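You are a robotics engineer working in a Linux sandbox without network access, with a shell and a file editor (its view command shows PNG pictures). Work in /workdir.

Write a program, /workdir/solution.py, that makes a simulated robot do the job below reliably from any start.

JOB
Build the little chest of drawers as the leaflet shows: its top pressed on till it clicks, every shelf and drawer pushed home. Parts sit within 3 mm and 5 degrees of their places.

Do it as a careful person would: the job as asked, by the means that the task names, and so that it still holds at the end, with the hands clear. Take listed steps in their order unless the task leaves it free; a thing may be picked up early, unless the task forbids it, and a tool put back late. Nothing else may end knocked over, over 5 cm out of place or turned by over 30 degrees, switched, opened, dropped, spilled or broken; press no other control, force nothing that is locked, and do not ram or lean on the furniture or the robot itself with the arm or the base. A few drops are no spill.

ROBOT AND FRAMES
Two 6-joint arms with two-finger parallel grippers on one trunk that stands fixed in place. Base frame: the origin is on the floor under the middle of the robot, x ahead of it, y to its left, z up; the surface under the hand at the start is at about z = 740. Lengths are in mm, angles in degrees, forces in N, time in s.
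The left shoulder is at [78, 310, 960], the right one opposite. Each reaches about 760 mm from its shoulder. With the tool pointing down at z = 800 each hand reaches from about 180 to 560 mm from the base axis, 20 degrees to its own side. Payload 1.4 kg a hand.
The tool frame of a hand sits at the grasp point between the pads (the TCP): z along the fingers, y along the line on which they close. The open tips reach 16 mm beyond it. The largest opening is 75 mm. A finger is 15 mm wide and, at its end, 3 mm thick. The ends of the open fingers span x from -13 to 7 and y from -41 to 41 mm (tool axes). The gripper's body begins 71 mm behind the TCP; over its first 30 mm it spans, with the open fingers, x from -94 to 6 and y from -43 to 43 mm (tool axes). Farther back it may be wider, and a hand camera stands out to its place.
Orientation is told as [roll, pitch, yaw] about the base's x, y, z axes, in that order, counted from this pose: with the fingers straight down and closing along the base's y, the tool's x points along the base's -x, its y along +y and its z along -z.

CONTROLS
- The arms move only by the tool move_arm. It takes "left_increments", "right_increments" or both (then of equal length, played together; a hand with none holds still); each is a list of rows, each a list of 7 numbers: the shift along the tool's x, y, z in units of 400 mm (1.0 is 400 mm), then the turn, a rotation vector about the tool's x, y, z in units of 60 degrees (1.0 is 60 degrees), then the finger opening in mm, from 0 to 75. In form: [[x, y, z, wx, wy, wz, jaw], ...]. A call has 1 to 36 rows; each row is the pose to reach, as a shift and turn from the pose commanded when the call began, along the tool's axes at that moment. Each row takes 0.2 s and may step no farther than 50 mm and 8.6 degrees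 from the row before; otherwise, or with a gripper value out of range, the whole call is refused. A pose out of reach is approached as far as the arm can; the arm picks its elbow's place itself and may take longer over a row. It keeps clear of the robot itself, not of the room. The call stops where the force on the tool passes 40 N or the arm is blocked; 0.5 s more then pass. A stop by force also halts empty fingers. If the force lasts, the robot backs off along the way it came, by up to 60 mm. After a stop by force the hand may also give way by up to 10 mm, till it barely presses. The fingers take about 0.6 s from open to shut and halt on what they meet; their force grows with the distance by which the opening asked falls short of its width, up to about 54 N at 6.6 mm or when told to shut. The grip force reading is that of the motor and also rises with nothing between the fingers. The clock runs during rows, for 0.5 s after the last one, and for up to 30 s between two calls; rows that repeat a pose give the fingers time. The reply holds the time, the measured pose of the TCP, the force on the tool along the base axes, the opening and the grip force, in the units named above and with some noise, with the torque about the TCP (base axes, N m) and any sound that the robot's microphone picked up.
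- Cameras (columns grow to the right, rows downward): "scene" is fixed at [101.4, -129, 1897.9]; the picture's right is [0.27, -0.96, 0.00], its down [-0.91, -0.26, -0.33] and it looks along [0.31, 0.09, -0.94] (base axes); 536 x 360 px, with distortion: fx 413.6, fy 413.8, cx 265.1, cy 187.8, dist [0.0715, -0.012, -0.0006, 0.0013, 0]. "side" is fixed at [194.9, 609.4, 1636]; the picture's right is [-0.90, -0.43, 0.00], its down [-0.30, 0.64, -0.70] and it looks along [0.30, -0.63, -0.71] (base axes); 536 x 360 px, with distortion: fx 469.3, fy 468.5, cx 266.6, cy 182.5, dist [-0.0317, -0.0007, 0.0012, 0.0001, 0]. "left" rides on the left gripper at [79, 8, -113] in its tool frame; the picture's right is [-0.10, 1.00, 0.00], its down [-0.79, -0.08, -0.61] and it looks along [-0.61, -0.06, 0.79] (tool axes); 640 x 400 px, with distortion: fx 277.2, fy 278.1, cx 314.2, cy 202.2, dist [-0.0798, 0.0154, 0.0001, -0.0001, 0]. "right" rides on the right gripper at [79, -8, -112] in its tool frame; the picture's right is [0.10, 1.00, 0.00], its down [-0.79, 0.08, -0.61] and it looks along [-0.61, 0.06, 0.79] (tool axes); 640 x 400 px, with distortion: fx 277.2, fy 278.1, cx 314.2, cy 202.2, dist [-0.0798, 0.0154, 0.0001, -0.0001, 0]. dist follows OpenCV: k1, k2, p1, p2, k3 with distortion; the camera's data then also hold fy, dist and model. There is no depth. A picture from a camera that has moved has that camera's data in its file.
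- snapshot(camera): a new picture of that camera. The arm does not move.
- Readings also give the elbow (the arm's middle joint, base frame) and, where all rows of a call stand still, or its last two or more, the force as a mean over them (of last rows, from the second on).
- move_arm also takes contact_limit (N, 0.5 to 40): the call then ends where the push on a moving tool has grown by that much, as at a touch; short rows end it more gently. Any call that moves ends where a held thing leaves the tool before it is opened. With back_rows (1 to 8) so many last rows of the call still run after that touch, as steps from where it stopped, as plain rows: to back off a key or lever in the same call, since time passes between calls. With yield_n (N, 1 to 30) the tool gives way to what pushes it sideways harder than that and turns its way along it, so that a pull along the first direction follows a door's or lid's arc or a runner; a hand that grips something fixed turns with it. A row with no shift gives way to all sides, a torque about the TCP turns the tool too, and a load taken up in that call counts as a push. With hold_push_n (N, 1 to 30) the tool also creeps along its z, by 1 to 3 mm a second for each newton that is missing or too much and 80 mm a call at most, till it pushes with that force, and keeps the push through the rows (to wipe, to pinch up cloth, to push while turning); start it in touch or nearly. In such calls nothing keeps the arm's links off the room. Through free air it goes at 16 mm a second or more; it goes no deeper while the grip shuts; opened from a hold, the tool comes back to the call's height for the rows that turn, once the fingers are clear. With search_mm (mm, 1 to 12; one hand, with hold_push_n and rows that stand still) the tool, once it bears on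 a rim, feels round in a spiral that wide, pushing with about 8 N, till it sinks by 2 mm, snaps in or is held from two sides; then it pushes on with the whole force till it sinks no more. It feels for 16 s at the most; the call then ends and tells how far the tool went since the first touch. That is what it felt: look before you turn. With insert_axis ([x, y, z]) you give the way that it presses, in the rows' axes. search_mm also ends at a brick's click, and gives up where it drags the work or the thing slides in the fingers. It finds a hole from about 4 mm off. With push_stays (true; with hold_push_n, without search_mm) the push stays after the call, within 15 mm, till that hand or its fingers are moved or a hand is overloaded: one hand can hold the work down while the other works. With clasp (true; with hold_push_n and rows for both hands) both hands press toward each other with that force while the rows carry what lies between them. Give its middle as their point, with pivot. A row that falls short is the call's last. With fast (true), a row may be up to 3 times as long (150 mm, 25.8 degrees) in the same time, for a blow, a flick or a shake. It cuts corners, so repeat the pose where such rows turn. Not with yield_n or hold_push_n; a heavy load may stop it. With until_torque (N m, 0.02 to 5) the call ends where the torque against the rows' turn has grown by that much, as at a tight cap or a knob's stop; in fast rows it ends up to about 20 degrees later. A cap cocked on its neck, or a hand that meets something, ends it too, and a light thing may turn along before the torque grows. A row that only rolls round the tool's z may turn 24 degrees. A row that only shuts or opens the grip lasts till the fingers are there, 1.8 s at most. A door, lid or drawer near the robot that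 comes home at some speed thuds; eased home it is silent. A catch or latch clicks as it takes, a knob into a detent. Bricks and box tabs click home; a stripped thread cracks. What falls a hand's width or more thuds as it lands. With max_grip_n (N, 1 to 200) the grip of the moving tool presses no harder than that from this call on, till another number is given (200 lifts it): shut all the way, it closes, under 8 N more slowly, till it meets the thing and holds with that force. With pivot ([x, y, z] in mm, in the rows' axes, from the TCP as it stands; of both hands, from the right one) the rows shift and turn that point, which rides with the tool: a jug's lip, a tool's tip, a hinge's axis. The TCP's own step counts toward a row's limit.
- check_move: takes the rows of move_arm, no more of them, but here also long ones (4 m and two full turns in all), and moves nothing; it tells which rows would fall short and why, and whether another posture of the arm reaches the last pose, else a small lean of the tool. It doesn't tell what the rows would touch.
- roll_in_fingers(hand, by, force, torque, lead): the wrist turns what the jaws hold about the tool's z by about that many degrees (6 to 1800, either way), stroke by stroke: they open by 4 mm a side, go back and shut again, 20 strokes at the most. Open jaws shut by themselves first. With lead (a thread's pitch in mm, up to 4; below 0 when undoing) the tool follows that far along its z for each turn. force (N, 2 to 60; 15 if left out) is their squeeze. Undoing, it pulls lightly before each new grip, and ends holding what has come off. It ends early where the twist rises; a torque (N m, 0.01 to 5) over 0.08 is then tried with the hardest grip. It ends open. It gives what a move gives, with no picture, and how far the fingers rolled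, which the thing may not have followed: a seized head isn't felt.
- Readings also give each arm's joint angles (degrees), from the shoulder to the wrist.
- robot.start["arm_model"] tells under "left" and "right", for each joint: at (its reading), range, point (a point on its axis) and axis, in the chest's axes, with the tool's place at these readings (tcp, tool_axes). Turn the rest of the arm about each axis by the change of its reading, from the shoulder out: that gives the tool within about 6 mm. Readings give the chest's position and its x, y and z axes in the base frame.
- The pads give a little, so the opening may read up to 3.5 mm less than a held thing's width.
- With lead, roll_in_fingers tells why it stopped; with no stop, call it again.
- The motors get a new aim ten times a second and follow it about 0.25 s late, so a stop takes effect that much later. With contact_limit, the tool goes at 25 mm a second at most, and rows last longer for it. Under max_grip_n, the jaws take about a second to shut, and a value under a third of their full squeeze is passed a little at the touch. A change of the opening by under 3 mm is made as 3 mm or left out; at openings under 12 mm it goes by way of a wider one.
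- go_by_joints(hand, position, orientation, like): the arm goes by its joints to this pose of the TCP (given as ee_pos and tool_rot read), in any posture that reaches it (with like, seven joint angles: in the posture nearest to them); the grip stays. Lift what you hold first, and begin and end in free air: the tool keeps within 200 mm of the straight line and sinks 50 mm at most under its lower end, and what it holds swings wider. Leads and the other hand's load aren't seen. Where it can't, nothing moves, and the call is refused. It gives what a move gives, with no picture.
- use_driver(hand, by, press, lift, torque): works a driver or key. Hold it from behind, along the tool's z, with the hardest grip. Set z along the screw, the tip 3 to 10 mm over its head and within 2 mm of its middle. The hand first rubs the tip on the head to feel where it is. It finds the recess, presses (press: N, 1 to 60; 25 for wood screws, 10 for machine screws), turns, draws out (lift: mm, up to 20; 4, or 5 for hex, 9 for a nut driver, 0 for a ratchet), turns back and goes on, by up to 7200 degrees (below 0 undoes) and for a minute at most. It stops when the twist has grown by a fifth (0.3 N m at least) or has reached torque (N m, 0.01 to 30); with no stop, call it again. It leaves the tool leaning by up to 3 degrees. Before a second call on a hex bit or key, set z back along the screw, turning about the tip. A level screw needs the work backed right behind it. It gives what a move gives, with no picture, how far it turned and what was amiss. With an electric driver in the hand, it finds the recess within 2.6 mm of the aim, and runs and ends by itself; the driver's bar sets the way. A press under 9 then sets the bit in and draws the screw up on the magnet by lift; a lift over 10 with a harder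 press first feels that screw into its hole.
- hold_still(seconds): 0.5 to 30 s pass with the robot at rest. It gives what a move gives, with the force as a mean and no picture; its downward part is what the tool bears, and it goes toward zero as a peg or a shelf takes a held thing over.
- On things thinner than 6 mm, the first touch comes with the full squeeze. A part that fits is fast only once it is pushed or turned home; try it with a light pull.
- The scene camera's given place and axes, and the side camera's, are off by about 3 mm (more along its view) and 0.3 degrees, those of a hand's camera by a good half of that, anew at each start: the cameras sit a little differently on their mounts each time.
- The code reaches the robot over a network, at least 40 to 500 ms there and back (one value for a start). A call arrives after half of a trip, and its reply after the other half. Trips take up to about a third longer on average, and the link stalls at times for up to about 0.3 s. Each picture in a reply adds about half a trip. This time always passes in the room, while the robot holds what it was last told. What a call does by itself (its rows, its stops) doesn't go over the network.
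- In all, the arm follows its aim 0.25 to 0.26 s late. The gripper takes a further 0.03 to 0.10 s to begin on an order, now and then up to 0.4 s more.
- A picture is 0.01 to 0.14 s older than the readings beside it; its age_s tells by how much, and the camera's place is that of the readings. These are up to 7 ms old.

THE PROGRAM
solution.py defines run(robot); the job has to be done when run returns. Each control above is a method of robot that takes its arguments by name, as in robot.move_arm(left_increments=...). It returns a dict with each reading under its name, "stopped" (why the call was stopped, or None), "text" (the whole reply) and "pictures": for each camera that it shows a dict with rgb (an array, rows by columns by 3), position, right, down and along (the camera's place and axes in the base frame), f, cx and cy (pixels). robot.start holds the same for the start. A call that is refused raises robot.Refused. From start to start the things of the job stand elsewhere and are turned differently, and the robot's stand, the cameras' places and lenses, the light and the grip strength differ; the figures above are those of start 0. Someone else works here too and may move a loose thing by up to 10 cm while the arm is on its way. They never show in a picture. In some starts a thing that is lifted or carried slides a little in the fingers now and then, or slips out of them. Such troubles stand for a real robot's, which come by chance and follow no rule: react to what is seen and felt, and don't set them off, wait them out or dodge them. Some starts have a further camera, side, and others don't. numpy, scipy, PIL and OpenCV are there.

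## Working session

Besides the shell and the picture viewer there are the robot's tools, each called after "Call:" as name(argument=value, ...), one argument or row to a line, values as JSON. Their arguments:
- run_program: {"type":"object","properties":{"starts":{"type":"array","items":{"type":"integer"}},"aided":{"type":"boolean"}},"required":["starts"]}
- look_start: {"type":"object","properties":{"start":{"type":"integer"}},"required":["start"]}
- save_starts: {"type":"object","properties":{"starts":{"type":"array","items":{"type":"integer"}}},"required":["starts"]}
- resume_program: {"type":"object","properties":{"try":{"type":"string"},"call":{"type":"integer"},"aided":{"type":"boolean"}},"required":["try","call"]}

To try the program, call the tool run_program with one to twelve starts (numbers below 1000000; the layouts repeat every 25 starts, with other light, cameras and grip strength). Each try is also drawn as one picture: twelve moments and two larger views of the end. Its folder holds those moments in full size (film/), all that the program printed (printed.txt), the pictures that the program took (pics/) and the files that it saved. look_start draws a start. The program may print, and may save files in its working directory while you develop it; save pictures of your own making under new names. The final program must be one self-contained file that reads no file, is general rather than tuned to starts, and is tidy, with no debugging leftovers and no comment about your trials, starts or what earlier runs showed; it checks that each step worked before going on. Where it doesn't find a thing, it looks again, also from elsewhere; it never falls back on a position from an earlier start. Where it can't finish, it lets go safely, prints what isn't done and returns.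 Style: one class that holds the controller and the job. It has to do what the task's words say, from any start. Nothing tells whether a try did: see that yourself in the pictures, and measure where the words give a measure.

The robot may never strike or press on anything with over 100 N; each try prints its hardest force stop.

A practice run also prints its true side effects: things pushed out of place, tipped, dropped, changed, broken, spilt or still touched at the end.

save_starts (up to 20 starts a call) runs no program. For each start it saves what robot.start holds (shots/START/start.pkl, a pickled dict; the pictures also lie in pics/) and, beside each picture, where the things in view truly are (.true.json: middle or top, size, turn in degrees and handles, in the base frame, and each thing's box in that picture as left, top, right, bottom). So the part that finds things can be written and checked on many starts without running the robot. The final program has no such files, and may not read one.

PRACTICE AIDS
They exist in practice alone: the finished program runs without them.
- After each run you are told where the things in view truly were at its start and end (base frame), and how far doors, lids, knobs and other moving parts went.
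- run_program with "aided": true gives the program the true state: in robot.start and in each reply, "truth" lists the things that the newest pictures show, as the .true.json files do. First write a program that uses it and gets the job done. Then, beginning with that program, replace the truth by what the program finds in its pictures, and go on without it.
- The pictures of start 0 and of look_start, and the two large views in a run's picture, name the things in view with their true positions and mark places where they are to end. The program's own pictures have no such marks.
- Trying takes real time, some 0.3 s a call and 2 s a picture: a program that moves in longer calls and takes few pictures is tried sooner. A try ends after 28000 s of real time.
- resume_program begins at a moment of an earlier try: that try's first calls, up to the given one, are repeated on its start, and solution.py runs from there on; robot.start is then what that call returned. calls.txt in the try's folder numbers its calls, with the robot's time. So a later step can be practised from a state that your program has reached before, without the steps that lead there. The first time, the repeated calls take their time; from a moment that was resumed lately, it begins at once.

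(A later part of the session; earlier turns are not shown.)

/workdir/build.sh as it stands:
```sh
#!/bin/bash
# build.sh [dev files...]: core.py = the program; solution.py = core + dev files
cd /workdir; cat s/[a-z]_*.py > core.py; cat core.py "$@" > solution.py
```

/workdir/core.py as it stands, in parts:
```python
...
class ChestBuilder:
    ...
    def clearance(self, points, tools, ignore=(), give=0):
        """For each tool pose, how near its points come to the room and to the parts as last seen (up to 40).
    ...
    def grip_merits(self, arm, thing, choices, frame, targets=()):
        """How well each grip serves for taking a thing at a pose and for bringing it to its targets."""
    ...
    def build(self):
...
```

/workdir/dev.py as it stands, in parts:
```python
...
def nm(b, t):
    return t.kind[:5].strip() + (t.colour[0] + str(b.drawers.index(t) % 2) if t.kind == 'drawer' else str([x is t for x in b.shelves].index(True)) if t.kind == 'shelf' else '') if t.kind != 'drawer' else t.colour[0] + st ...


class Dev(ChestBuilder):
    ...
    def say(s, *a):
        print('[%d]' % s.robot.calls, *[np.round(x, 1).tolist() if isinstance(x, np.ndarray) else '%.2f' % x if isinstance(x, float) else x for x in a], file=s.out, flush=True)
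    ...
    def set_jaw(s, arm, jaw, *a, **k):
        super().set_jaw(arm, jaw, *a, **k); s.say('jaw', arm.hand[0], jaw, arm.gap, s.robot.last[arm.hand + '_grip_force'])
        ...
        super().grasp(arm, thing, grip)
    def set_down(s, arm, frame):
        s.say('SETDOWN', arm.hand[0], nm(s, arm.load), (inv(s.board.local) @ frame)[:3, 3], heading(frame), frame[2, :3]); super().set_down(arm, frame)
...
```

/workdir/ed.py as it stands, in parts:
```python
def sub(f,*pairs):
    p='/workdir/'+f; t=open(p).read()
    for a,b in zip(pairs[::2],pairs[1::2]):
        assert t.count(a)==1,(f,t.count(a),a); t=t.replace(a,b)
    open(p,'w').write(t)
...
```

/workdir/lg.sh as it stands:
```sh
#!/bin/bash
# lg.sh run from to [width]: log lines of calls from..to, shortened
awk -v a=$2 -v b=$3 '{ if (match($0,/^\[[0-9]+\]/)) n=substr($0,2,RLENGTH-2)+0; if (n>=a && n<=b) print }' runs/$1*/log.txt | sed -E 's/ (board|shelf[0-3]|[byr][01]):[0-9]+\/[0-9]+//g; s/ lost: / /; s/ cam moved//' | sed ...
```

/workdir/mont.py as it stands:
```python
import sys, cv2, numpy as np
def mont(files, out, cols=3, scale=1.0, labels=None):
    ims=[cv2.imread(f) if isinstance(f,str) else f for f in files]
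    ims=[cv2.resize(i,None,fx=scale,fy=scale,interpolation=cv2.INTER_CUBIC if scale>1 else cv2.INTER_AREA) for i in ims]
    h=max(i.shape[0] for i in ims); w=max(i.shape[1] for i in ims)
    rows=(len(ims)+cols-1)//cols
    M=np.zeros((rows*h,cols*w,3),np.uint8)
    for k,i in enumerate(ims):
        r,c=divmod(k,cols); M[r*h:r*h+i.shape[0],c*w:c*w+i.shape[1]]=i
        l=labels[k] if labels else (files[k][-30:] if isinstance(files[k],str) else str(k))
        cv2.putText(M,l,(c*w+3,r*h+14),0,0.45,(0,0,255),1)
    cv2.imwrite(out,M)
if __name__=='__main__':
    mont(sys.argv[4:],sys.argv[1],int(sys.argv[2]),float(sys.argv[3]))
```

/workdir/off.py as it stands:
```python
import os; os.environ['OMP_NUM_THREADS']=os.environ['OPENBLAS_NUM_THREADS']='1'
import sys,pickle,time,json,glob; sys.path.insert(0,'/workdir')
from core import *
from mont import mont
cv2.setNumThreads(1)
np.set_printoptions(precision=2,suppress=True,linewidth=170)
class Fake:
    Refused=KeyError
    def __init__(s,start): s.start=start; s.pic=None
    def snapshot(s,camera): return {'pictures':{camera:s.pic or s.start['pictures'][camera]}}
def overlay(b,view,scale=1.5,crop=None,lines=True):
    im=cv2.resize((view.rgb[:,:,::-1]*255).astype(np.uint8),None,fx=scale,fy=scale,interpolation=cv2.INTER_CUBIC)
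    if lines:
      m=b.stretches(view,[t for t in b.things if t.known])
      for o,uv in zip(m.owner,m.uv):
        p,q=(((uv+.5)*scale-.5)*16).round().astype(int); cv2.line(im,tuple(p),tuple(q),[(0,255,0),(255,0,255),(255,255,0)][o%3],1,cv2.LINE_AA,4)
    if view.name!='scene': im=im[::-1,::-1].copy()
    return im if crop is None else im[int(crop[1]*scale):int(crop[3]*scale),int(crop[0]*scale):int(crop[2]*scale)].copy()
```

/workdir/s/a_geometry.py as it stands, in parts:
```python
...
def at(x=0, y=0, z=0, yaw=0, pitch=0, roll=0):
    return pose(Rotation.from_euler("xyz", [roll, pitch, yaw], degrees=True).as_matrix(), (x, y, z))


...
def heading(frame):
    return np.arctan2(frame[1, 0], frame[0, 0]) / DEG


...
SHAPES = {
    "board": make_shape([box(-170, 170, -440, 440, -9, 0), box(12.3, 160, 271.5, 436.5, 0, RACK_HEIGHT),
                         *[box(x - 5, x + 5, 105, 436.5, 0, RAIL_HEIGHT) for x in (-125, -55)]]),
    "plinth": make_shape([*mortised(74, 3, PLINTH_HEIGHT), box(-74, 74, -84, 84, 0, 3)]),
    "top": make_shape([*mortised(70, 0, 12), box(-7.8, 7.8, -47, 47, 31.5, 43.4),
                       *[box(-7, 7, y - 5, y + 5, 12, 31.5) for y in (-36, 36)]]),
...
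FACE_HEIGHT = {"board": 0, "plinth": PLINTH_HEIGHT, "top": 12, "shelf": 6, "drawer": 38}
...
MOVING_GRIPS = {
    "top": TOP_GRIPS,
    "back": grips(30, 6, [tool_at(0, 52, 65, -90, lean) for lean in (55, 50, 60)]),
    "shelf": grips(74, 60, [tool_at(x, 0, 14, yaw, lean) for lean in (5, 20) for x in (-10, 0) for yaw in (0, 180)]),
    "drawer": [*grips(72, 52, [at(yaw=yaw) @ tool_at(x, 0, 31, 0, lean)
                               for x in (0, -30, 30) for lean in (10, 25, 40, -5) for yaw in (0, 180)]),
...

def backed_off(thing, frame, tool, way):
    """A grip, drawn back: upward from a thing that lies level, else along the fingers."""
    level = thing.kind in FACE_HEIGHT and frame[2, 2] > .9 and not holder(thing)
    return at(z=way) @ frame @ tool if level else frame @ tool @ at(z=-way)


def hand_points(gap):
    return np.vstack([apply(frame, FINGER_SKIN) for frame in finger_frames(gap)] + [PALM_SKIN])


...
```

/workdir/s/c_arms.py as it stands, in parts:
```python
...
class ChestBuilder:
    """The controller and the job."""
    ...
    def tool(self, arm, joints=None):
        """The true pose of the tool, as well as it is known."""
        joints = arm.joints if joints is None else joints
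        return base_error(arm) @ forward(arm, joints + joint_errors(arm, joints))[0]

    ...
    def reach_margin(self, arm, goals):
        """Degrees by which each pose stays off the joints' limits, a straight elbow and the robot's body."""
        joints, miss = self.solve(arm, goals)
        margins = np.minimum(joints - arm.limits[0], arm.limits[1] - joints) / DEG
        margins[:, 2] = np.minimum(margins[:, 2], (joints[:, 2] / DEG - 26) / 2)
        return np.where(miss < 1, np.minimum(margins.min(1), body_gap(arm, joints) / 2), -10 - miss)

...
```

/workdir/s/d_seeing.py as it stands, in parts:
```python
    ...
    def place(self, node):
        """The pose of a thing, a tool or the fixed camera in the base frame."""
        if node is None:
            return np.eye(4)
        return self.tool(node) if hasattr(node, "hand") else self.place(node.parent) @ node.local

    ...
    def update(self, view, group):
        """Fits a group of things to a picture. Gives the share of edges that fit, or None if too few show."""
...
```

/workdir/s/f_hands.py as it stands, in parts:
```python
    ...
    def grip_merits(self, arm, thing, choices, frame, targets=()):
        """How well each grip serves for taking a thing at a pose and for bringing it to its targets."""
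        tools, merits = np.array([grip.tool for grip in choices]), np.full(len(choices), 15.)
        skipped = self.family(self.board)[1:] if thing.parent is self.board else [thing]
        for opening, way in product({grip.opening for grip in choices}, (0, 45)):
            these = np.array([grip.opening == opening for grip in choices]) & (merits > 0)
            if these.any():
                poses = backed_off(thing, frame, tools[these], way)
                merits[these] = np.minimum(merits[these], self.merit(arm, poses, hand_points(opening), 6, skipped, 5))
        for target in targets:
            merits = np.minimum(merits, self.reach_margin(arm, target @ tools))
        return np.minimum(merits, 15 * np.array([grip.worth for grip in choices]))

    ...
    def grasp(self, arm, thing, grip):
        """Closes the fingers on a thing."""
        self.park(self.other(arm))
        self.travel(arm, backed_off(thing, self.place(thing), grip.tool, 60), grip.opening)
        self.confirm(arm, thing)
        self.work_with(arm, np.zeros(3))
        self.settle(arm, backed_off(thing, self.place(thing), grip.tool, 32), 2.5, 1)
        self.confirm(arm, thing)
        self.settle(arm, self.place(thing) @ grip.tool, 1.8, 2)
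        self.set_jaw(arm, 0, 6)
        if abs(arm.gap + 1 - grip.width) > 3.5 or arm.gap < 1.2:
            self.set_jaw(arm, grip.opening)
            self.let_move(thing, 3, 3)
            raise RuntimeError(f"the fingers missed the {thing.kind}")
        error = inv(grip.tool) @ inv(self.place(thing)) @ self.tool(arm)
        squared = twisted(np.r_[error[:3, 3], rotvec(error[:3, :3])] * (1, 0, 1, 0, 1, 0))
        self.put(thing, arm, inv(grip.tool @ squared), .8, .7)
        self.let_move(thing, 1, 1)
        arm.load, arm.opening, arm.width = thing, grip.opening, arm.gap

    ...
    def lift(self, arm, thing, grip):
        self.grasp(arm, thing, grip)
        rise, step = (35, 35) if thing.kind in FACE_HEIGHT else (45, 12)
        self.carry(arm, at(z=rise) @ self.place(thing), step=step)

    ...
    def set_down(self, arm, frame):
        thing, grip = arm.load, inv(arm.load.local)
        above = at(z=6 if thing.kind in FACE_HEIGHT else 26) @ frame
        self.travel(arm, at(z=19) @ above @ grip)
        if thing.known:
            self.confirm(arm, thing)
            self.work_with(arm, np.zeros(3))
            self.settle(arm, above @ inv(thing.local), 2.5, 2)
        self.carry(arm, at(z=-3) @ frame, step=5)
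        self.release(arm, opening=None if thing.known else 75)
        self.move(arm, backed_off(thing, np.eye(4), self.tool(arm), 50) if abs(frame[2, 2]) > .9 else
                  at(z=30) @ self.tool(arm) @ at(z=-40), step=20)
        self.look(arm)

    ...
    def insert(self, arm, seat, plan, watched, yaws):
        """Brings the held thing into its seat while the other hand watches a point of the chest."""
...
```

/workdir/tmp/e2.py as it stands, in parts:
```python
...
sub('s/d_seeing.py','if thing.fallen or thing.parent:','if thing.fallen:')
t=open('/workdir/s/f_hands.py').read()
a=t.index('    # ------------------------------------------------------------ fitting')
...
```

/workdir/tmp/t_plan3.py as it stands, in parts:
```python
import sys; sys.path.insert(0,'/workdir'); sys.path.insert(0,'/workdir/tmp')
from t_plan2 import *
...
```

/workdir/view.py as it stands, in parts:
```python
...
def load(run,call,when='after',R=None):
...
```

```bash
cd /workdir && cat > tmp/e3.py <<'EOF'
import sys,re; sys.path.insert(0,'/workdir')
from ed import *
t=open('/workdir/s/a_geometry.py').read()
i=t.index('def backed_off('); j=t.index('def hand_points(')
t=t[:i]+'''def backed_off(kind, tools, way):
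    """Gripping poses, drawn back: upward where the fingers reach down beside a part on the board, else along the fingers."""
    upward = (kind in FACE_HEIGHT) & (np.abs(tools[..., 2, 1]) < .3) & (tools[..., 2, 2] < -.6) & (tools[..., 2, 3] < 840)
    return np.where(upward[..., None, None], at(z=way) @ tools, tools @ at(z=-way))


'''+t[j:]
open('/workdir/s/a_geometry.py','w').write(t)
sub('s/f_hands.py','backed_off(thing, frame, tools[these], way)','backed_off(thing.kind, frame @ tools[these], way)',
'backed_off(thing, self.place(thing), grip.tool, 60)','backed_off(thing.kind, self.place(thing) @ grip.tool, 60)',
'backed_off(thing, self.place(thing), grip.tool, 32)','backed_off(thing.kind, self.place(thing) @ grip.tool, 32)',
'''backed_off(thing, np.eye(4), self.tool(arm), 50) if abs(frame[2, 2]) > .9 else
                  at(z=30) @ self.tool(arm) @ at(z=-40), step=20)''','backed_off(thing.kind, self.tool(arm), 50), step=20)')
sub('dev.py','''    def set_down(s''','''    def lift(s, arm, thing, grip):
        super().lift(arm, thing, grip)
        name = nm(s, thing); drops = getattr(s, 'drops', [])
        s.pending = None
        if name in drops: drops.remove(name); s.pending = thing
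    def follow(s, arm, path, *a, **k):
        if getattr(s, 'pending', None) is not None and arm.load is s.pending:
            s.pending = None; n = int(s.random.integers(1, min(len(path), 9) + 1))
            super().follow(arm, path[:n]); load, arm.load = arm.load, None
            s.say('DROP', nm(s, load), s.place(load)[:3, 3], s.place(load)[2, :3])
            s.set_jaw(arm, min(arm.width + 12, 75), 4); arm.load = load; s.set_jaw(arm, 0, 6)
            raise RuntimeError('not dropped')
        super().follow(arm, path, *a, **k)
    def set_down(s''')
EOF
python tmp/e3.py; cat > x.py <<'EOF'
def script(b):
    import os
    n = int(os.getcwd().split('start')[-1]) if 'start' in os.getcwd() else int(abs(b.robot.start['right_ee_pos'][1]) * 10)
    b.say('cwd', os.getcwd())
    b.drops = [['top', 'shelf1', 'b0', 'y1', 'y1'], ['right'], ['divid'], ['left'], ['back'], ['top', 'top', 'shelf0', 'shelf3', 'b1', 'b1', 'r0']][n % 6]
    b.say('DROPS', b.drops)
    b.build()
EOF
./build.sh dev.py x.py; python tmp/t_plan3.py 10 & python tmp/t_plan3.py 4; wait; cat tmp/sum.sh; head -3 runs/023_start1009/log.txt; ls runs/023_start1009 | head -40 | tr '\n' ' '
```

```text
10 b [415 -50] site [ 85 -10] -50 ltF0|rpF0|lrF0|ldF0|llF0|lb0rbF0H|rtF2|ls0lsF0|ls0lsF0|ls0lsF0|ls0lsF0|rd1ld48ldF0|rd16ldF0|ld49ldF0|rd18ldF0|rd0ldF0|rd0ldF0|| routes 110 max 5.0s 58s
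4 b [ 465 -200] site [63 79] -50 ltF4|rpF0|lrF0|ldF0|llF0|lb0rbF0H|rtF2|lsF2|lsF2|lsF2|lsF2|rd1ldF2|rd0ldF0|ld3ldF0|rd52ldF0|rd2ldF0|rd0ldF0|| routes 100 max 6.8s 65s
#!/bin/bash
# sum.sh RUN : troubles per start, short
for d in /workdir/runs/$1_start*; do echo "== ${d##*_start}: $(grep PUSHED $d/log.txt | sed -E 's/.*PUSHED (s)?(helf)?([a-z0-9]+) ([0-9]+) \[([-0-9.]+),.*moved ([0-9.]+).*/\1\3:\4c,\5,m\6/' | tr '\n' ' ')"; grep -E "TROUBLE|Traceback|Error|pop|thud" $d/log.txt | sed -E 's/TROUBLE //; s/slide //; s/ in the / : /' | cut -c1-110 | awk '{k=$0; sub(/^\[[0-9]+\] /,"",k); if(k!=p) printf "%s%s",(NR>1?"\n":""),$0; else printf " +"; p=k} END{if(NR)print ""}'; done
[0] STEP look the parts over
[1] route l 2 [170.0, 460.0, 1010.0] 0.1s
[3] route r 2 [170.0, -460.0, 1010.0] 0.1s
calls.txt ck_end_640.pkl ck_s10_344.pkl ck_s11_402.pkl ck_s12_460.pkl ck_s13_639.pkl ck_s1_35.pkl ck_s2_52.pkl ck_s3_65.pkl ck_s4_91.pkl ck_s5_120.pkl ck_s6_156.pkl ck_s7_195.pkl ck_s8_228.pkl ck_s9_287.pkl film film.png log.txt moves.pkl pics printed.txt solution.py states.pkl 
```

```bash
cd /workdir && cat >> dev.py <<'EOF'


def ticket():
    import os
    for n in range(100):
        try: os.mkdir('/workdir/tmp/tickets/%d' % n); return n
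        except FileExistsError: pass
        except Exception: return int(time.time() * 1000) % 6
EOF
cat > x.py <<'EOF'
def script(b):
    b.drops = [['top', 'shelf1', 'b0', 'y1', 'y1'], ['right'], ['divid'], ['left'], ['back'], ['top', 'top', 'shelf0', 'shelf3', 'b1', 'b1', 'r0']][ticket() % 6]
    b.say('DROPS', b.drops)
    b.build()
EOF
cat >> build.sh <<'EOF'
rm -rf tmp/tickets; mkdir -p tmp/tickets; chmod 777 tmp/tickets
EOF
./build.sh dev.py x.py
```

```text
(no output)
```

Call:
run_program(
  starts=[1017,1019,1020,1021,1022,1023],
  aided=true,
)

```text
start 1017: the program ran to its end; ended at 567 s after 208 calls; force stops 0; side effects: chest left is still touched; picture: runs/024_start1017/film.png
truly, at the start (base frame, mm): chest side middle [556.0, 178.0, 833.0], turned -90.0 degrees; chest divider middle [550.0, 134.0, 833.0], turned -90.0 degrees; chest side middle [556.0, 90.0, 833.0], turned -90.0 degrees; chest back panel middle [550.0, 217.0, 820.0], turned 0.0 degrees; chest shelf middle [375.0, 200.0, 761.0], turned -90.0 degrees; chest shelf middle [375.0, 114.0, 761.0], turned -90.0 degrees; chest shelf middle [375.0, 28.0, 761.0], turned -90.0 degrees; chest shelf middle [375.0, -58.0, 761.0], turned -90.0 degrees; blue screw drawer middle [570.0, -529.0, 768.0], turned -94.0 degrees; blue screw drawer middle [520.0, -403.0, 768.0], turned -31.0 degrees; yellow screw drawer middle [373.0, -190.0, 768.0], turned 39.0 degrees; yellow screw drawer middle [389.0, -619.0, 768.0], turned 76.0 degrees; red screw drawer middle [374.0, -364.0, 768.0], turned 93.0 degrees; red screw drawer middle [383.0, -445.0, 768.0], turned -90.0 degrees; chest top middle [545.0, -23.0, 771.0], turned 0.0 degrees; chest parts board middle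 [465.0, -200.0, 755.0], turned -90.0 degrees
truly, at the end (base frame, mm): chest side middle [287.0, -36.0, 824.0], turned -167.0 degrees; chest divider middle [529.0, -129.0, 835.0], turned -140.0 degrees; chest side middle [483.0, -176.0, 835.0], turned -140.0 degrees; chest back panel middle [550.0, 217.0, 820.0], turned 0.0 degrees; chest shelf middle [375.0, 200.0, 761.0], turned -90.0 degrees; chest shelf middle [375.0, 114.0, 761.0], turned -90.0 degrees; chest shelf middle [375.0, 28.0, 761.0], turned -90.0 degrees; chest shelf middle [375.0, -58.0, 761.0], turned -90.0 degrees; blue screw drawer middle [570.0, -529.0, 768.0], turned -94.0 degrees; blue screw drawer middle [520.0, -403.0, 768.0], turned -31.0 degrees; yellow screw drawer middle [360.0, -225.0, 768.0], turned 68.0 degrees; yellow screw drawer middle [389.0, -619.0, 768.0], turned 76.0 degrees; red screw drawer middle [375.0, -364.0, 768.0], turned 93.0 degrees; red screw drawer middle [383.0, -445.0, 768.0], turned -90.0 degrees; chest top middle [387.0, 76.0, 786.0], turned 6.0 degrees; chest parts board middle [465.0, -200.0, 755.0], turned -90.0 degrees
Not done: stand the left side, and all that follows.
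While clearing the left hand, there is no room to lay the left side down.
While clearing the left hand, there is no room to lay the left side down.
While clearing the left hand, there is no room to lay the left side down.

start 1019: the program ran to its end; ended at 319 s after 117 calls; force stops 0; side effects: chest right is still touched; picture: runs/024_start1019/film.png
truly, at the start (base frame, mm): chest side middle [506.0, 278.0, 833.0], turned -90.0 degrees; chest divider middle [500.0, 234.0, 833.0], turned -90.0 degrees; chest side middle [506.0, 190.0, 833.0], turned -90.0 degrees; chest back panel middle [500.0, 317.0, 820.0], turned 0.0 degrees; chest shelf middle [325.0, 300.0, 761.0], turned -90.0 degrees; chest shelf middle [325.0, 214.0, 761.0], turned -90.0 degrees; chest shelf middle [325.0, 128.0, 761.0], turned -90.0 degrees; chest shelf middle [325.0, 42.0, 761.0], turned -90.0 degrees; blue screw drawer middle [288.0, -147.0, 768.0], turned -172.0 degrees; blue screw drawer middle [480.0, -249.0, 768.0], turned -78.0 degrees; yellow screw drawer middle [332.0, -260.0, 768.0], turned -90.0 degrees; yellow screw drawer middle [496.0, -455.0, 768.0], turned -157.0 degrees; red screw drawer middle [349.0, -506.0, 768.0], turned -9.0 degrees; red screw drawer middle [354.0, -363.0, 768.0], turned -68.0 degrees; chest top middle [495.0, 77.0, 771.0], turned 0.0 degrees; hinge box middle [310.0, -735.0, 748.0], turned -6.0 degrees
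truly, at the end (base frame, mm): chest side middle [506.0, 278.0, 833.0], turned -90.0 degrees; chest divider middle [500.0, 234.0, 833.0], turned -90.0 degrees; chest side middle [390.0, -49.0, 831.0], turned -31.0 degrees; chest back panel middle [500.0, 317.0, 820.0], turned 0.0 degrees; chest shelf middle [325.0, 300.0, 761.0], turned -90.0 degrees; chest shelf middle [325.0, 214.0, 761.0], turned -90.0 degrees; chest shelf middle [325.0, 128.0, 761.0], turned -90.0 degrees; chest shelf middle [325.0, 42.0, 761.0], turned -90.0 degrees; blue screw drawer middle [288.0, -147.0, 768.0], turned -172.0 degrees; blue screw drawer middle [467.0, -352.0, 768.0], turned -105.0 degrees; yellow screw drawer middle [305.0, -296.0, 768.0], turned -112.0 degrees; yellow screw drawer middle [496.0, -455.0, 768.0], turned -157.0 degrees; red screw drawer middle [349.0, -506.0, 768.0], turned -9.0 degrees; red screw drawer middle [345.0, -376.0, 768.0], turned -68.0 degrees; chest top middle [326.0, 171.0, 786.0], turned 0.0 degrees; chest parts board middle [415.0, -100.0, 755.0], turned -90.0 degrees
Not done: stand the right side, and all that follows.
While clearing the left hand, there is no room to lay the right side down.
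While clearing the left hand, there is no room to lay the right side down.
While clearing the left hand, there is no room to lay the right side down.

start 1020: the program ran to its end; ended at 437 s after 179 calls; force stops 0; side effects: none; picture: runs/024_start1020/film.png
truly, at the start (base frame, mm): chest side middle [556.0, 178.0, 833.0], turned -90.0 degrees; chest divider middle [550.0, 134.0, 833.0], turned -90.0 degrees; chest side middle [556.0, 90.0, 833.0], turned -90.0 degrees; chest back panel middle [550.0, 217.0, 820.0], turned 0.0 degrees; chest shelf middle [375.0, 200.0, 761.0], turned -90.0 degrees; chest shelf middle [375.0, 114.0, 761.0], turned -90.0 degrees; chest shelf middle [375.0, 28.0, 761.0], turned -90.0 degrees; chest shelf middle [375.0, -58.0, 761.0], turned -90.0 degrees; blue screw drawer middle [384.0, -563.0, 768.0], turned -23.0 degrees; blue screw drawer middle [350.0, -291.0, 768.0], turned -159.0 degrees; yellow screw drawer middle [349.0, -150.0, 768.0], turned 103.0 degrees; yellow screw drawer middle [560.0, -579.0, 768.0], turned 73.0 degrees; red screw drawer middle [581.0, -410.0, 768.0], turned -107.0 degrees; red screw drawer middle [383.0, -445.0, 768.0], turned -90.0 degrees; chest top middle [545.0, -23.0, 771.0], turned 0.0 degrees; chest parts board middle [465.0, -200.0, 755.0], turned -90.0 degrees
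truly, at the end (base frame, mm): chest side middle [582.0, -72.0, 835.0], turned -140.0 degrees; chest divider middle [528.0, -110.0, 835.0], turned -140.0 degrees; chest side middle [481.0, -156.0, 835.0], turned -140.0 degrees; chest back panel middle [435.0, 155.0, 788.0], turned -52.0 degrees; chest shelf middle [372.0, 200.0, 761.0], turned -88.0 degrees; chest shelf middle [375.0, 114.0, 761.0], turned -90.0 degrees; chest shelf middle [375.0, 28.0, 761.0], turned -90.0 degrees; chest shelf middle [375.0, -58.0, 761.0], turned -90.0 degrees; blue screw drawer middle [384.0, -563.0, 768.0], turned -23.0 degrees; blue screw drawer middle [350.0, -291.0, 768.0], turned -159.0 degrees; yellow screw drawer middle [349.0, -150.0, 768.0], turned 103.0 degrees; yellow screw drawer middle [560.0, -579.0, 768.0], turned 73.0 degrees; red screw drawer middle [581.0, -410.0, 768.0], turned -107.0 degrees; red screw drawer middle [383.0, -445.0, 768.0], turned -90.0 degrees; chest top middle [375.0, 70.0, 786.0], turned 0.0 degrees
Not done: slide the back down, and all that follows.

start 1021: the program ran to its end; ended at 663 s after 314 calls; force stops 0; side effects: none; picture: runs/024_start1021/film.png
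truly, at the start (base frame, mm): chest side middle [506.0, 278.0, 833.0], turned -90.0 degrees; chest divider middle [500.0, 234.0, 833.0], turned -90.0 degrees; chest side middle [506.0, 190.0, 833.0], turned -90.0 degrees; chest back panel middle [500.0, 317.0, 820.0], turned 0.0 degrees; chest shelf middle [325.0, 300.0, 761.0], turned -90.0 degrees; chest shelf middle [325.0, 214.0, 761.0], turned -90.0 degrees; chest shelf middle [325.0, 128.0, 761.0], turned -90.0 degrees; chest shelf middle [325.0, 42.0, 761.0], turned -90.0 degrees; blue screw drawer middle [267.0, -489.0, 768.0], turned 158.0 degrees; blue screw drawer middle [492.0, -260.0, 768.0], turned -90.0 degrees; yellow screw drawer middle [300.0, -264.0, 768.0], turned -176.0 degrees; yellow screw drawer middle [511.0, -458.0, 768.0], turned -95.0 degrees; red screw drawer middle [493.0, -345.0, 768.0], turned -90.0 degrees; red screw drawer middle [376.0, -441.0, 768.0], turned 3.0 degrees; chest top middle [495.0, 77.0, 771.0], turned 0.0 degrees; hinge box middle [310.0, -735.0, 748.0], turned -6.0 degrees
truly, at the end (base frame, mm): chest side middle [554.0, -58.0, 835.0], turned -134.0 degrees; chest divider middle [503.0, -101.0, 835.0], turned -134.0 degrees; chest side middle [462.0, -153.0, 835.0], turned -134.0 degrees; chest back panel middle [548.0, -145.0, 838.0], turned -134.0 degrees; chest shelf middle [325.0, 300.0, 761.0], turned -90.0 degrees; chest shelf middle [325.0, 214.0, 761.0], turned -90.0 degrees; chest shelf middle [325.0, 128.0, 761.0], turned -90.0 degrees; chest shelf middle [325.0, 42.0, 761.0], turned -90.0 degrees; blue screw drawer middle [267.0, -489.0, 768.0], turned 158.0 degrees; blue screw drawer middle [493.0, -260.0, 768.0], turned -90.0 degrees; yellow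 screw drawer middle [300.0, -264.0, 768.0], turned -176.0 degrees; yellow screw drawer middle [511.0, -458.0, 768.0], turned -95.0 degrees; red screw drawer middle [493.0, -345.0, 768.0], turned -90.0 degrees; red screw drawer middle [376.0, -442.0, 768.0], turned 3.0 degrees; chest top middle [504.0, -101.0, 926.0], turned 46.0 degrees; hinge box middle [310.0, -735.0, 748.0], turned -6.0 degrees
Not done: slide a wood shelf in, and all that follows.

start 1022: the program ran to its end; ended at 826 s after 328 calls; force stops 0; side effects: none; picture: runs/024_start1022/film.png
truly, at the start (base frame, mm): chest side middle [556.0, 178.0, 833.0], turned -90.0 degrees; chest divider middle [550.0, 134.0, 833.0], turned -90.0 degrees; chest side middle [556.0, 90.0, 833.0], turned -90.0 degrees; chest back panel middle [550.0, 217.0, 820.0], turned 0.0 degrees; chest shelf middle [375.0, 200.0, 761.0], turned -90.0 degrees; chest shelf middle [375.0, 114.0, 761.0], turned -90.0 degrees; chest shelf middle [375.0, 28.0, 761.0], turned -90.0 degrees; chest shelf middle [375.0, -58.0, 761.0], turned -90.0 degrees; blue screw drawer middle [331.0, -560.0, 768.0], turned 126.0 degrees; blue screw drawer middle [348.0, -137.0, 768.0], turned 93.0 degrees; yellow screw drawer middle [324.0, -271.0, 768.0], turned 22.0 degrees; yellow screw drawer middle [535.0, -620.0, 768.0], turned 156.0 degrees; red screw drawer middle [565.0, -479.0, 768.0], turned 109.0 degrees; red screw drawer middle [383.0, -445.0, 768.0], turned -90.0 degrees; chest top middle [545.0, -23.0, 771.0], turned 0.0 degrees; chest parts board middle [465.0, -200.0, 755.0], turned -90.0 degrees
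truly, at the end (base frame, mm): chest side middle [586.0, -74.0, 835.0], turned -138.0 degrees; chest divider middle [533.0, -114.0, 835.0], turned -138.0 degrees; chest side middle [489.0, -163.0, 835.0], turned -138.0 degrees; chest back panel middle [575.0, -160.0, 838.0], turned -138.0 degrees; chest shelf middle [375.0, 200.0, 761.0], turned -90.0 degrees; chest shelf middle [376.0, 116.0, 761.0], turned -90.0 degrees; chest shelf middle [375.0, 29.0, 761.0], turned -90.0 degrees; chest shelf middle [374.0, -57.0, 761.0], turned -91.0 degrees; blue screw drawer middle [331.0, -560.0, 768.0], turned 126.0 degrees; blue screw drawer middle [349.0, -137.0, 768.0], turned 93.0 degrees; yellow screw drawer middle [324.0, -271.0, 768.0], turned 22.0 degrees; yellow screw drawer middle [535.0, -620.0, 768.0], turned 156.0 degrees; red screw drawer middle [565.0, -478.0, 768.0], turned 109.0 degrees; red screw drawer middle [383.0, -445.0, 768.0], turned -90.0 degrees; chest top middle [389.0, 83.0, 786.0], turned -1.0 degrees
Not done: press the top on, and all that follows.

start 1023: the program ran to its end; ended at 839 s after 293 calls; force stops 0; side effects: chest left is still touched; picture: runs/024_start1023/film.png
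truly, at the start (base frame, mm): chest side middle [556.0, 178.0, 833.0], turned -90.0 degrees; chest divider middle [550.0, 134.0, 833.0], turned -90.0 degrees; chest side middle [556.0, 90.0, 833.0], turned -90.0 degrees; chest back panel middle [550.0, 217.0, 820.0], turned 0.0 degrees; chest shelf middle [375.0, 200.0, 761.0], turned -90.0 degrees; chest shelf middle [375.0, 114.0, 761.0], turned -90.0 degrees; chest shelf middle [375.0, 28.0, 761.0], turned -90.0 degrees; chest shelf middle [375.0, -58.0, 761.0], turned -90.0 degrees; blue screw drawer middle [383.0, -530.0, 768.0], turned -90.0 degrees; blue screw drawer middle [542.0, -360.0, 768.0], turned -90.0 degrees; yellow screw drawer middle [313.0, -180.0, 768.0], turned -5.0 degrees; yellow screw drawer middle [564.0, -526.0, 768.0], turned -91.0 degrees; red screw drawer middle [458.0, -607.0, 768.0], turned 86.0 degrees; red screw drawer middle [379.0, -425.0, 768.0], turned 44.0 degrees; chest top middle [545.0, -23.0, 771.0], turned 0.0 degrees; hinge box middle [360.0, -835.0, 748.0], turned -6.0 degrees
truly, at the end (base frame, mm): chest side middle [618.0, 174.0, 860.0], turned -90.0 degrees; chest divider middle [524.0, -122.0, 835.0], turned -139.0 degrees; chest side middle [479.0, -170.0, 835.0], turned -139.0 degrees; chest back panel middle [550.0, 217.0, 820.0], turned 0.0 degrees; chest shelf middle [375.0, 200.0, 761.0], turned -90.0 degrees; chest shelf middle [375.0, 114.0, 761.0], turned -90.0 degrees; chest shelf middle [377.0, 32.0, 761.0], turned -95.0 degrees; chest shelf middle [375.0, -58.0, 761.0], turned -92.0 degrees; blue screw drawer middle [382.0, -530.0, 768.0], turned -90.0 degrees; blue screw drawer middle [542.0, -360.0, 768.0], turned -90.0 degrees; yellow screw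 drawer middle [313.0, -181.0, 768.0], turned -5.0 degrees; yellow screw drawer middle [563.0, -526.0, 768.0], turned -91.0 degrees; red screw drawer middle [458.0, -607.0, 768.0], turned 86.0 degrees; red screw drawer middle [379.0, -425.0, 768.0], turned 44.0 degrees; chest top middle [372.0, 30.0, 786.0], turned 0.0 degrees; chest plinth middle [524.0, -122.0, 761.0], turned -139.0 degrees
Not done: stand the left side, and all that follows.
While clearing the left hand, the left side is not where it was.
While clearing the left hand, something holds the left arm up.
While clearing the left hand, something holds the left arm up.
```

```bash
cd /workdir && for d in runs/024_*; do echo "== $d"; grep -E "DROP|HUNT|TROUBLE|Traceback|Error|HANDOVER|thud" $d/log.txt | sed -E 's/TROUBLE //' | cut -c1-130 | awk '{k=$0; sub(/^\[[0-9]+\] /,"",k); if(k!=p) printf "%s%s",(NR>1?"\n":""),$0; else printf " +"; p=k} END{if(NR)print ""}' | head -20; done
```

```text
== runs/024_start1017
[0] DROPS ['left']
[146] DROP left [568.7, 126.3, 824.4] [-0.0, 0.0, 1.0]
[148] stand the left side not dropped
[153] stand the left side something holds the left arm up
[153] HANDOVER l left
[167] HANDOVER r left
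[185] stand the left side something holds the left arm up +
[191] HANDOVER l left
[196] stand the left side the left side is not where it was
[196] HANDOVER l left
[203] stand the left side the left side is not where it was
[203] HANDOVER l left
[205] stand the left side the left arm was stopped
[207] HANDOVER l left
[208] stand the left side something holds the left arm up
== runs/024_start1019
[0] DROPS ['right']
[73] DROP right [505.6, 27.7, 826.4] [-0.0, 0.0, 1.0]
[75] stand the right side not dropped
[77] stand the right side the chest is not where it was
[78] HANDOVER l right
[82] stand the right side the right side is not where it was
[82] HANDOVER l right
[85] stand the right side the right side is not where it was
[85] HANDOVER l right
[94] stand the right side the fingers missed the right side
[94] HANDOVER l right
[97] stand the right side the right side is not where it was
[97] HANDOVER l right
[106] stand the right side the fingers missed the right side
[106] HANDOVER l right
[116] stand the right side the fingers missed the right side
== runs/024_start1020
[0] DROPS ['back']
[162] HANDOVER l back
[163] DROP back [537.9, 192.6, 864.1] [0.0, 0.1, 1.0]
[165] slide the back down the back slipped
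[175] HUNT back 4 [440.5, 157.7, 787.5] 91.03 up [9.6, -2.3, 1.7] 5s
[177] slide the back down no hand can get at the back + + + + + +
== runs/024_start1021
[0] DROPS ['top', 'top', 'shelf0', 'shelf3', 'b1', 'b1', 'r0']
[44] DROP top [482.9, 33.0, 822.3] [0.1, 0.0, 1.0]
[46] lay the top aside the top slipped
[55] HUNT top 4 [482.6, 36.4, 783.2] -88.53 up [1.9, -0.0, 9.8] 7s
[66] DROP top [414.3, 13.9, 881.9] [0.4, -0.1, 0.9]
[67] TEXT ['heard: thud']
[68] lay the top aside the top slipped
[77] HUNT top 4 [414.4, 7.8, 792.6] -89.85 up [1.0, 0.0, 9.9] 6s
[252] HANDOVER l back
[312] slide a wood shelf in no hand can get at the shelf + + + + + + +
== runs/024_start1022
[0] DROPS ['divid']
[105] DROP divid [556.4, 131.0, 849.5] [0.0, -0.0, 1.0]
[107] stand the divider not dropped
[108] stand the divider something holds the left arm up
[108] HANDOVER l divid
[112] stand the divider the divider is not where it was
[114] stand the divider the divider slipped
[122] HUNT divid 2 [652.0, -141.2, 797.7] -130.52 up [3.3, -8.2, -4.7] 4s
[129] HUNT divid 4 [461.9, 20.4, 782.3] -39.82 up [0.1, 10.0, -0.0] 6s
[138] HANDOVER l divid
[139] stand the divider the left arm was stopped
[141] HANDOVER l divid
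[153] HANDOVER r divid
[238] HANDOVER l back
[287] press the top on the top is not where it was + + + + + + +
== runs/024_start1023
[0] DROPS ['top', 'shelf1', 'b0', 'y1', 'y1']
[44] DROP top [485.6, -29.6, 870.1] [0.2, -0.1, 1.0]
[46] lay the top aside the top slipped
[60] HUNT top 6 [490.4, -31.0, 779.4] 87.25 up [0.0, 1.0, 9.9] 9s
[72] lay the top aside the top slipped
[83] HUNT top 4 [496.9, -31.1, 779.3] 87.43 up [-0.0, 1.0, 10.0] 6s
[157] stand the divider the divider has slid in the fingers
[158] HANDOVER l divid
[170] HANDOVER r divid
[173] stand the divider the divider is not where it was
[173] HANDOVER r divid
[177] stand the divider the divider is not where it was
[177] HANDOVER r divid
[227] stand the left side something holds the left arm up +
[233] HANDOVER l left
[236] stand the left side the left side is not where it was
[236] HANDOVER l left
[247] HANDOVER r left
[250] stand the left side the left side is not where it was
[250] HANDOVER r left
```

```bash
cd /workdir && ./lg.sh 024_start1021 295 313 200 | grep -v "offset\|settle" | head -20; echo; ./lg.sh 024_start1022 280 296 220 | head -24
```

```text
[295] route r 3 [505.1, -98.0, 983.0] 0.3s
[297] look r  0.9 0.13 top:196/65 divid:1/87 0.1s
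[297] route l 2 [421.5, -16.3, 1012.3] 0.2s
[299] look l  1.2 0.14 plint:6/74 top:128/64 right:77/63 divid:79/50 left:73/61 0.1s
[301] look r  1.1 0.13 plint:1/89 top:197/63 right:16/93 divid:51/56 0.1s
[302] look l  0.3 0.05 plint:6/55 top:144/71 right:58/57 divid:63/54 left:53/55 back:1/78 0.1s
[302]   support top 0.66
[304] look r  0.9 0.11 top:251/15 right:43/89 divid:6/91 3.0s
[305] look l  0.5 0.09 plint:6/43 top:145/69 right:50/56 divid:49/54 left:44/56 0.1s
[305]   support top 0.35
[305] TRIAL T 0 1 6 [0.0, 0.0, 0.0] [0.6, -0.2, 2.4] [1.4, -0.8, 0.0]
[307] TEXT ['heard: snap']
[309] jaw r 40 39.60 0.10
[311] look r  0.9 0.15 top:137/80 right:32/81 divid:14/87 left:8/88 0.1s
[312] look l  0.6 0.09 plint:5/58 top:160/74 right:46/60 divid:52/54 left:41/62 0.1s
[312]   support top 0.76
[312] CHECKPOINT s8 real 359 wait 262 cpu 69
[312] STEP slide a wood shelf in
[312] TROUBLE slide a wood shelf in no hand can get at the shelf
[312] TROUBLE slide a wood shelf in no hand can get at the shelf

[280] look l  0.2 0.02 right:71/62 divid:67/68 left:64/47 back:26/73 lost:top,shelf0 0.1s
[280]   support back 0.68
[280]   offset back [0.6, 0.3, 0.4]
[280] CHECKPOINT s7 real 378 wait 251 cpu 90
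[280] STEP press the top on
[280] route l 2 [170.0, 460.0, 1010.0] 0.2s
[281] route r 2 [170.0, -460.0, 1010.0] 0.2s
[283] search top True [391.8, 85.8, 749.0] -91.23
[283] search shelf0 False [346.6, 129.1, 758.0] -1.79
[283] grip r top w 16 1 [0.0, 0.0, 39.0] [0.0, 0.4, -0.9] at [391.8, 85.8, 749.0] -91.23 up [-0.0, 0.0, 1.0]
[283] route r 3 [391.8, 85.8, 848.0] 0.5s
[285] look r  0.7 0.23 plint:63/51 top:99/19 right:34/78 divid:113/57 left:55/51 back:13/90 lost:shelf0 0.9s
[286] settle r 1 err [0.1, 0.1, -0.8] [-0.1, 0.1, 0.2]
[287] search top False [391.8, 85.8, 749.0] -91.23
[287] search shelf1 False [355.0, 62.1, 757.3] -1.56
[287] look r  0.9 0.18 plint:55/66 top:183/21 right:24/74 divid:110/56 left:42/58 back:4/81 lost:top,shelf0,shelf1 2.7s
[287] TROUBLE press the top on the top is not where it was
[287] route r 3 [170.0, -460.0, 1010.0] 0.7s
[289] search top True [391.3, 86.0, 749.0] -91.53
[289] search shelf0 False [346.6, 129.1, 758.0] -1.79
[289] grip r top w 16 1 [0.0, 0.0, 39.0] [0.0, 0.6, -0.8] at [391.3, 86.0, 749.0] -91.53 up [-0.0, 0.0, 1.0]
[289] route r 3 [391.2, 85.9, 848.0] 0.8s
[291] look r  1.7 0.10 plint:63/59 top:132/31 right:64/65 divid:101/56 left:50/62 back:6/88 lost:shelf0,shelf1 0.4s
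[292] settle r 1 err [-1.2, 1.0, 0.4] [0.0, -0.0, 0.1]
```

```bash
cd /workdir && cat > tmp/ck.py <<'EOF'
import sys; sys.path.insert(0,'/workdir')
from off import *
def ck(run,name):
    f=sorted(glob.glob(f'/workdir/runs/{run}/ck_{name}_*.pkl'))[-1]
    b=ChestBuilder.__new__(ChestBuilder); b.__dict__.update(pickle.load(open(f,'rb')))
    for t in b.things: t.shape=SHAPES[t.kind]
    return b
def show(b,kinds=None):
    for t in b.things:
        if not kinds or t.kind in kinds: T=b.place(t); print(t.kind,t.known,t.fallen,T[:3,3].round(1),round(heading(T),1),T[2,:3].round(2))
EOF
python - <<'EOF'
import sys; sys.path.insert(0,'/workdir/tmp')
from ck import *
b=ck('024_start1021','s8'); show(b,('shelf','board','plinth'))
t=sorted(b.shelves,key=lambda s:s.local[1,3])[0]
for arm in b.arms:
    ch=MOVING_GRIPS['shelf']; print(b.grip_merits(arm,t,ch,b.place(t)))
    tools=b.place(t)@np.array([g.tool for g in ch]); print(b.reach_margin(arm,tools), b.clearance(hand_points(74),tools,[t],5))
EOF
```

```text
board True False [416.4 -97.5 749. ] 0.3 [-0. -0.  1.]
plinth True False [505.4 -98.6 749.2] -44.1 [ 0. -0.  1.]
shelf True False [325.8 129.8 757.7] 0.5 [-0. -0.  1.]
shelf True False [ 656.7 -257.6  757.7] 83.4 [-0.  0.  1.]
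shelf True False [325.3 216.1 757.6] 0.4 [-0.  0.  1.]
shelf True False [324.9 302.3 757.4] 0.5 [-0.  0.  1.]
[-297.01 -313.28 -290.71 -307.39 -311.63 -275.56 -305.04 -269.96]
[-297.01 -313.28 -290.71 -307.39 -311.63 -275.56 -305.04 -269.96] [-62.87 -63.38 -64.01 -64.52 -61.3  -65.98 -62.43 -67.11]
[-73.16 -60.27 -75.17 -60.66 -60.5  -70.17 -62.02 -71.61]
[-73.16 -60.27 -75.17 -60.66 -60.5  -70.17 -62.02 -71.61] [-62.87 -63.38 -64.01 -64.52 -61.3  -65.98 -62.43 -67.11]
```

```bash
cd /workdir && ./lg.sh 024_start1023 148 192 170 | grep -v "offset\|route" | head -50; python tmp/rel.py 2>&1 | tail -1; cat tmp/rel.py
```

```text
[148] settle l 1 err [0.4, -0.2, 2.2] [-0.1, -0.0, -0.1]
[149] look l  2.2 0.32 plint:60/69 top:45/86 divid:106/78 left:90/56 back:54/31 0.1s
[151] settle l 2 err [0.7, 0.3, -0.2] [-0.2, 0.0, 0.2]
[152] jaw l 0 11.60 52.20
[155] look l  1.6 0.10 plint:57/58 right:202/65 divid:77/55 0.1s
[157] look r  1.0 0.12 plint:1/98 top:138/73 right:79/67 divid:78/13 left:52/51 back:16/60 1.6s
[157] TROUBLE stand the divider the divider has slid in the fingers
[158] HANDOVER l divid
[161] look l  1.8 0.24 top:1/33 right:83/63 divid:73/66 0.1s
[161] grip r divid w 12 0.40 [46.8, 0.0, 67.8] [-0.7, 0.0, -0.7] at [367.6, -13.0, 851.1] -79.14 up [0.1, 0.4, 0.9]
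[163] look r  0.5 0.13 plint:37/74 top:145/78 right:8/68 divid:145/65 left:131/56 back:7/34 0.1s
[164] settle r 1 err [-1.3, 0.4, -1.3] [-0.1, 0.1, 0.1]
[165] look r  0.5 0.14 plint:28/68 top:139/74 right:9/65 divid:164/54 left:151/58 back:9/33 2.3s
[166] settle r 1 err [0.7, 0.1, -0.7] [-0.0, 0.1, -0.1]
[167] jaw r 0 11.60 52.40
[168] jaw l 42 41.80 0.00
[170] look l  1.3 0.14 right:61/64 divid:83/63 0.1s
[170] handed 4s
[170] HANDOVER r divid
[173] look r  1.1 0.38 plint:6/50 top:103/67 divid:257/24 left:170/61 back:33/49 2.9s
[173] TROUBLE stand the divider the divider is not where it was
[173] HANDOVER r divid
[175] look r  1.5 0.19 top:114/81 divid:105/18 left:133/66 back:27/28 0.7s
[175] grip l divid w 12 1 [-46.0, 0.0, 70.0] [0.8, 0.0, -0.6] at [294.0, 108.1, 836.5] -31.81 up [-0.2, 0.6, 0.8]
[177] look l  0.7 0.25 plint:12/71 top:104/76 divid:84/46 left:74/54 back:29/23 1.9s
[177] TROUBLE stand the divider the divider is not where it was
[177] HANDOVER r divid
[180] look r  1.4 0.65 plint:54/70 top:209/72 right:9/90 divid:264/21 left:7/79 back:2/13 2.8s
[180] grip l divid w 12 1 [-46.0, 0.0, 70.0] [0.8, 0.0, -0.6] at [269.2, -22.8, 857.2] -70.95 up [-0.0, -0.3, 1.0]
[182] look l  0.7 0.16 plint:69/71 top:98/71 right:70/72 divid:102/72 0.2s
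[183] settle l 1 err [0.6, -0.2, 0.0] [-0.1, -0.2, -0.1]
[184] look l  0.7 0.16 plint:73/70 top:101/72 right:74/68 divid:111/53 0.1s
[185] settle l 1 err [0.5, -0.1, 0.3] [0.1, -0.3, 0.0]
[186] jaw l 0 11.60 52.20
[187] jaw r 46 45.50 0.00
[189] look r  1.6 0.25 plint:110/85 top:164/76 right:60/58 divid:121/51 left:34/78 back:3/47 0.2s
[189] handed 5s
[192] look l  0.8 0.21 plint:57/69 right:192/67 divid:73/62 0.2s
IndexError: list index out of range
# rel.py RUN from to name : truth of things whose name contains NAME, in the true plinth's frame
import sys; sys.path.insert(0,'/workdir')
from view import *
R=states(sys.argv[1]); last=None; F=None
for s in R:
    if s['truth']:
        T=s['truth']; d=[x for x in T if 'plinth' in x['name']]; tag='p'
        if not d and s['call']>330: d=[x for x in T if 'divider' in x['name']]; tag='d'
        if d:
            d=d[0]; C=pickle.loads(s['after'])['plinth'].local
            y=d['yaw']+90; y=y if abs(wrap(y-heading(C)))<90 else y+180
            F=at(*d['centre'][:2],749,y); dz=d['centre'][2]
        else: tag='-'
        if int(sys.argv[2])<=s['call']<=int(sys.argv[3]) and F is not None:
            row=[np.round(apply(inv(F),x['centre']),1).tolist()+[round(wrap(2*(x['yaw']+90-heading(F)))/2,1)] for x in T if sys.argv[4] in x['name'] and np.linalg.norm(apply(inv(F),x['centre'])[:2])<220]
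            if (row,F.tolist())!=last: print(s['call'],s['cam'][0],tag,np.round(F[:2,3],1),'%.0f z%.0f'%(heading(F),dz),row)
            last=(row,F.tolist())
```

```bash
cd /workdir && ./lg.sh 024_start1023 214 260 170 | grep -v "offset" | head -60
```

```text
[214] look r  0.2 0.03 plint:1/98 top:136/74 right:79/74 divid:48/65 0.1s
[214]   support divid 0.68
[214] CHECKPOINT s5 real 311 wait 197 cpu 81
[214] STEP stand the left side
[214] grip l left w 12 1 [-46.0, 0.0, 70.0] [0.8, 0.0, -0.6] at [545.8, 179.8, 771.2] -0.11 up [0.0, 0.0, 1.0]
[214] route r 2 [170.0, -460.0, 1010.0] 0.2s
[215] route l 3 [453.7, 179.8, 879.6] 0.4s
[217] look l  0.9 0.16 plint:52/70 top:46/80 divid:12/87 left:79/63 back:44/25 0.1s
[218] settle l 1 err [-0.0, 1.8, -1.1] [0.1, 0.2, 0.4]
[219] look l  1.3 0.23 plint:39/69 top:27/91 left:91/65 back:43/24 0.1s
[220] settle l 1 err [1.3, 0.1, 1.1] [-0.1, -0.3, 0.0]
[221] jaw l 0 11.60 51.90
[222] route l 2 [544.4, -39.9, 896.5] 0.1s
[224] look l  1.2 0.20 plint:52/53 right:173/64 divid:174/57 left:67/56 0.1s
[224] route r 2 [485.6, -151.5, 982.8] 0.2s
[226] look r  0.8 0.08 top:60/60 right:80/57 divid:73/59 left:79/19 back:31/41 2.2s
[227] TROUBLE stand the left side something holds the left arm up
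[227] route r 2 [170.0, -460.0, 1010.0] 0.2s
[228] route l 2 [543.6, -40.6, 896.6] 0.1s
[230] look l  3.3 0.41 plint:54/57 right:165/66 divid:185/60 left:82/52 0.9s
[230] route r 2 [485.7, -151.6, 982.8] 0.1s
[232] look r  1.3 0.11 top:64/62 right:81/54 divid:75/62 left:66/22 back:30/41 2.1s
[233] TROUBLE stand the left side something holds the left arm up
[233] HANDOVER l left
[233] route r 2 [170.0, -460.0, 1010.0] 0.2s
[234] route l 3 [318.8, 37.2, 903.3] 0.4s
[236] look l  1.5 0.17 plint:34/46 top:210/70 right:9/56 divid:40/62 left:57/46 1.5s
[236] TROUBLE stand the left side the left side is not where it was
[236] HANDOVER l left
[236] route l 3 [324.8, 62.1, 970.5] 0.4s
[238] look l  0.3 0.28 plint:9/88 right:110/58 divid:86/73 left:75/58 0.1s
[238] grip r left w 12 0.40 [3.5, -0.0, 128.0] [-0.9, 0.0, -0.5] at [298.8, 35.5, 896.6] -96.67 up [-0.2, -0.3, 0.9]
[238] route r 2 [342.0, -60.8, 1026.5] 0.2s
[240] look r  1.0 0.24 left:51/52 back:34/66 0.1s
[241] settle r 1 err [-0.6, 0.4, 0.9] [0.1, -0.3, 0.2]
[242] look r  1.4 0.12 left:55/62 back:37/60 0.2s
[243] settle r 1 err [-0.4, 0.3, -1.2] [-0.2, 0.3, -0.1]
[244] jaw r 0 11.30 51.90
[245] jaw l 42 41.50 0.00
[247] look l  1.3 0.34 plint:11/94 right:94/59 divid:72/67 left:87/57 0.2s
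[247] handed 2s
[247] HANDOVER r left
[247] route l 2 [170.0, 460.0, 1010.0] 0.1s
[248] route r 2 [301.5, -11.6, 920.6] 0.2s
[250] look r  1.5 0.22 top:122/61 left:56/46 back:50/57 1.8s
[250] TROUBLE stand the left side the left side is not where it was
[250] HANDOVER r left
[250] route r 3 [316.5, -27.0, 996.4] 0.2s
[252] look r  1.7 0.18 top:3/98 divid:1/98 left:71/37 back:37/52 0.3s
[252] grip l left w 12 1 [-46.0, 0.0, 70.0] [0.8, 0.0, -0.6] at [331.6, 8.8, 879.7] -111.43 up [-0.3, 0.0, 1.0]
[252] route l 2 [350.4, 64.7, 1009.2] 0.2s
[254] look l  0.6 0.10 plint:26/65 top:21/76 right:110/66 divid:113/72 left:53/43 1.6s
[254] TROUBLE stand the left side the left side is not where it was
[254] HANDOVER r left
[254] route l 2 [170.0, 460.0, 1010.0] 0.2s
[255] route r 3 [279.8, 20.5, 951.7] 0.2s
[257] look r  1.8 0.34 top:1/98 left:41/8 back:17/74 2.1s
[257] TROUBLE stand the left side the left side is not where it was
[257] HANDOVER r left
[257] route r 3 [351.3, -31.4, 928.2] 0.2s
```

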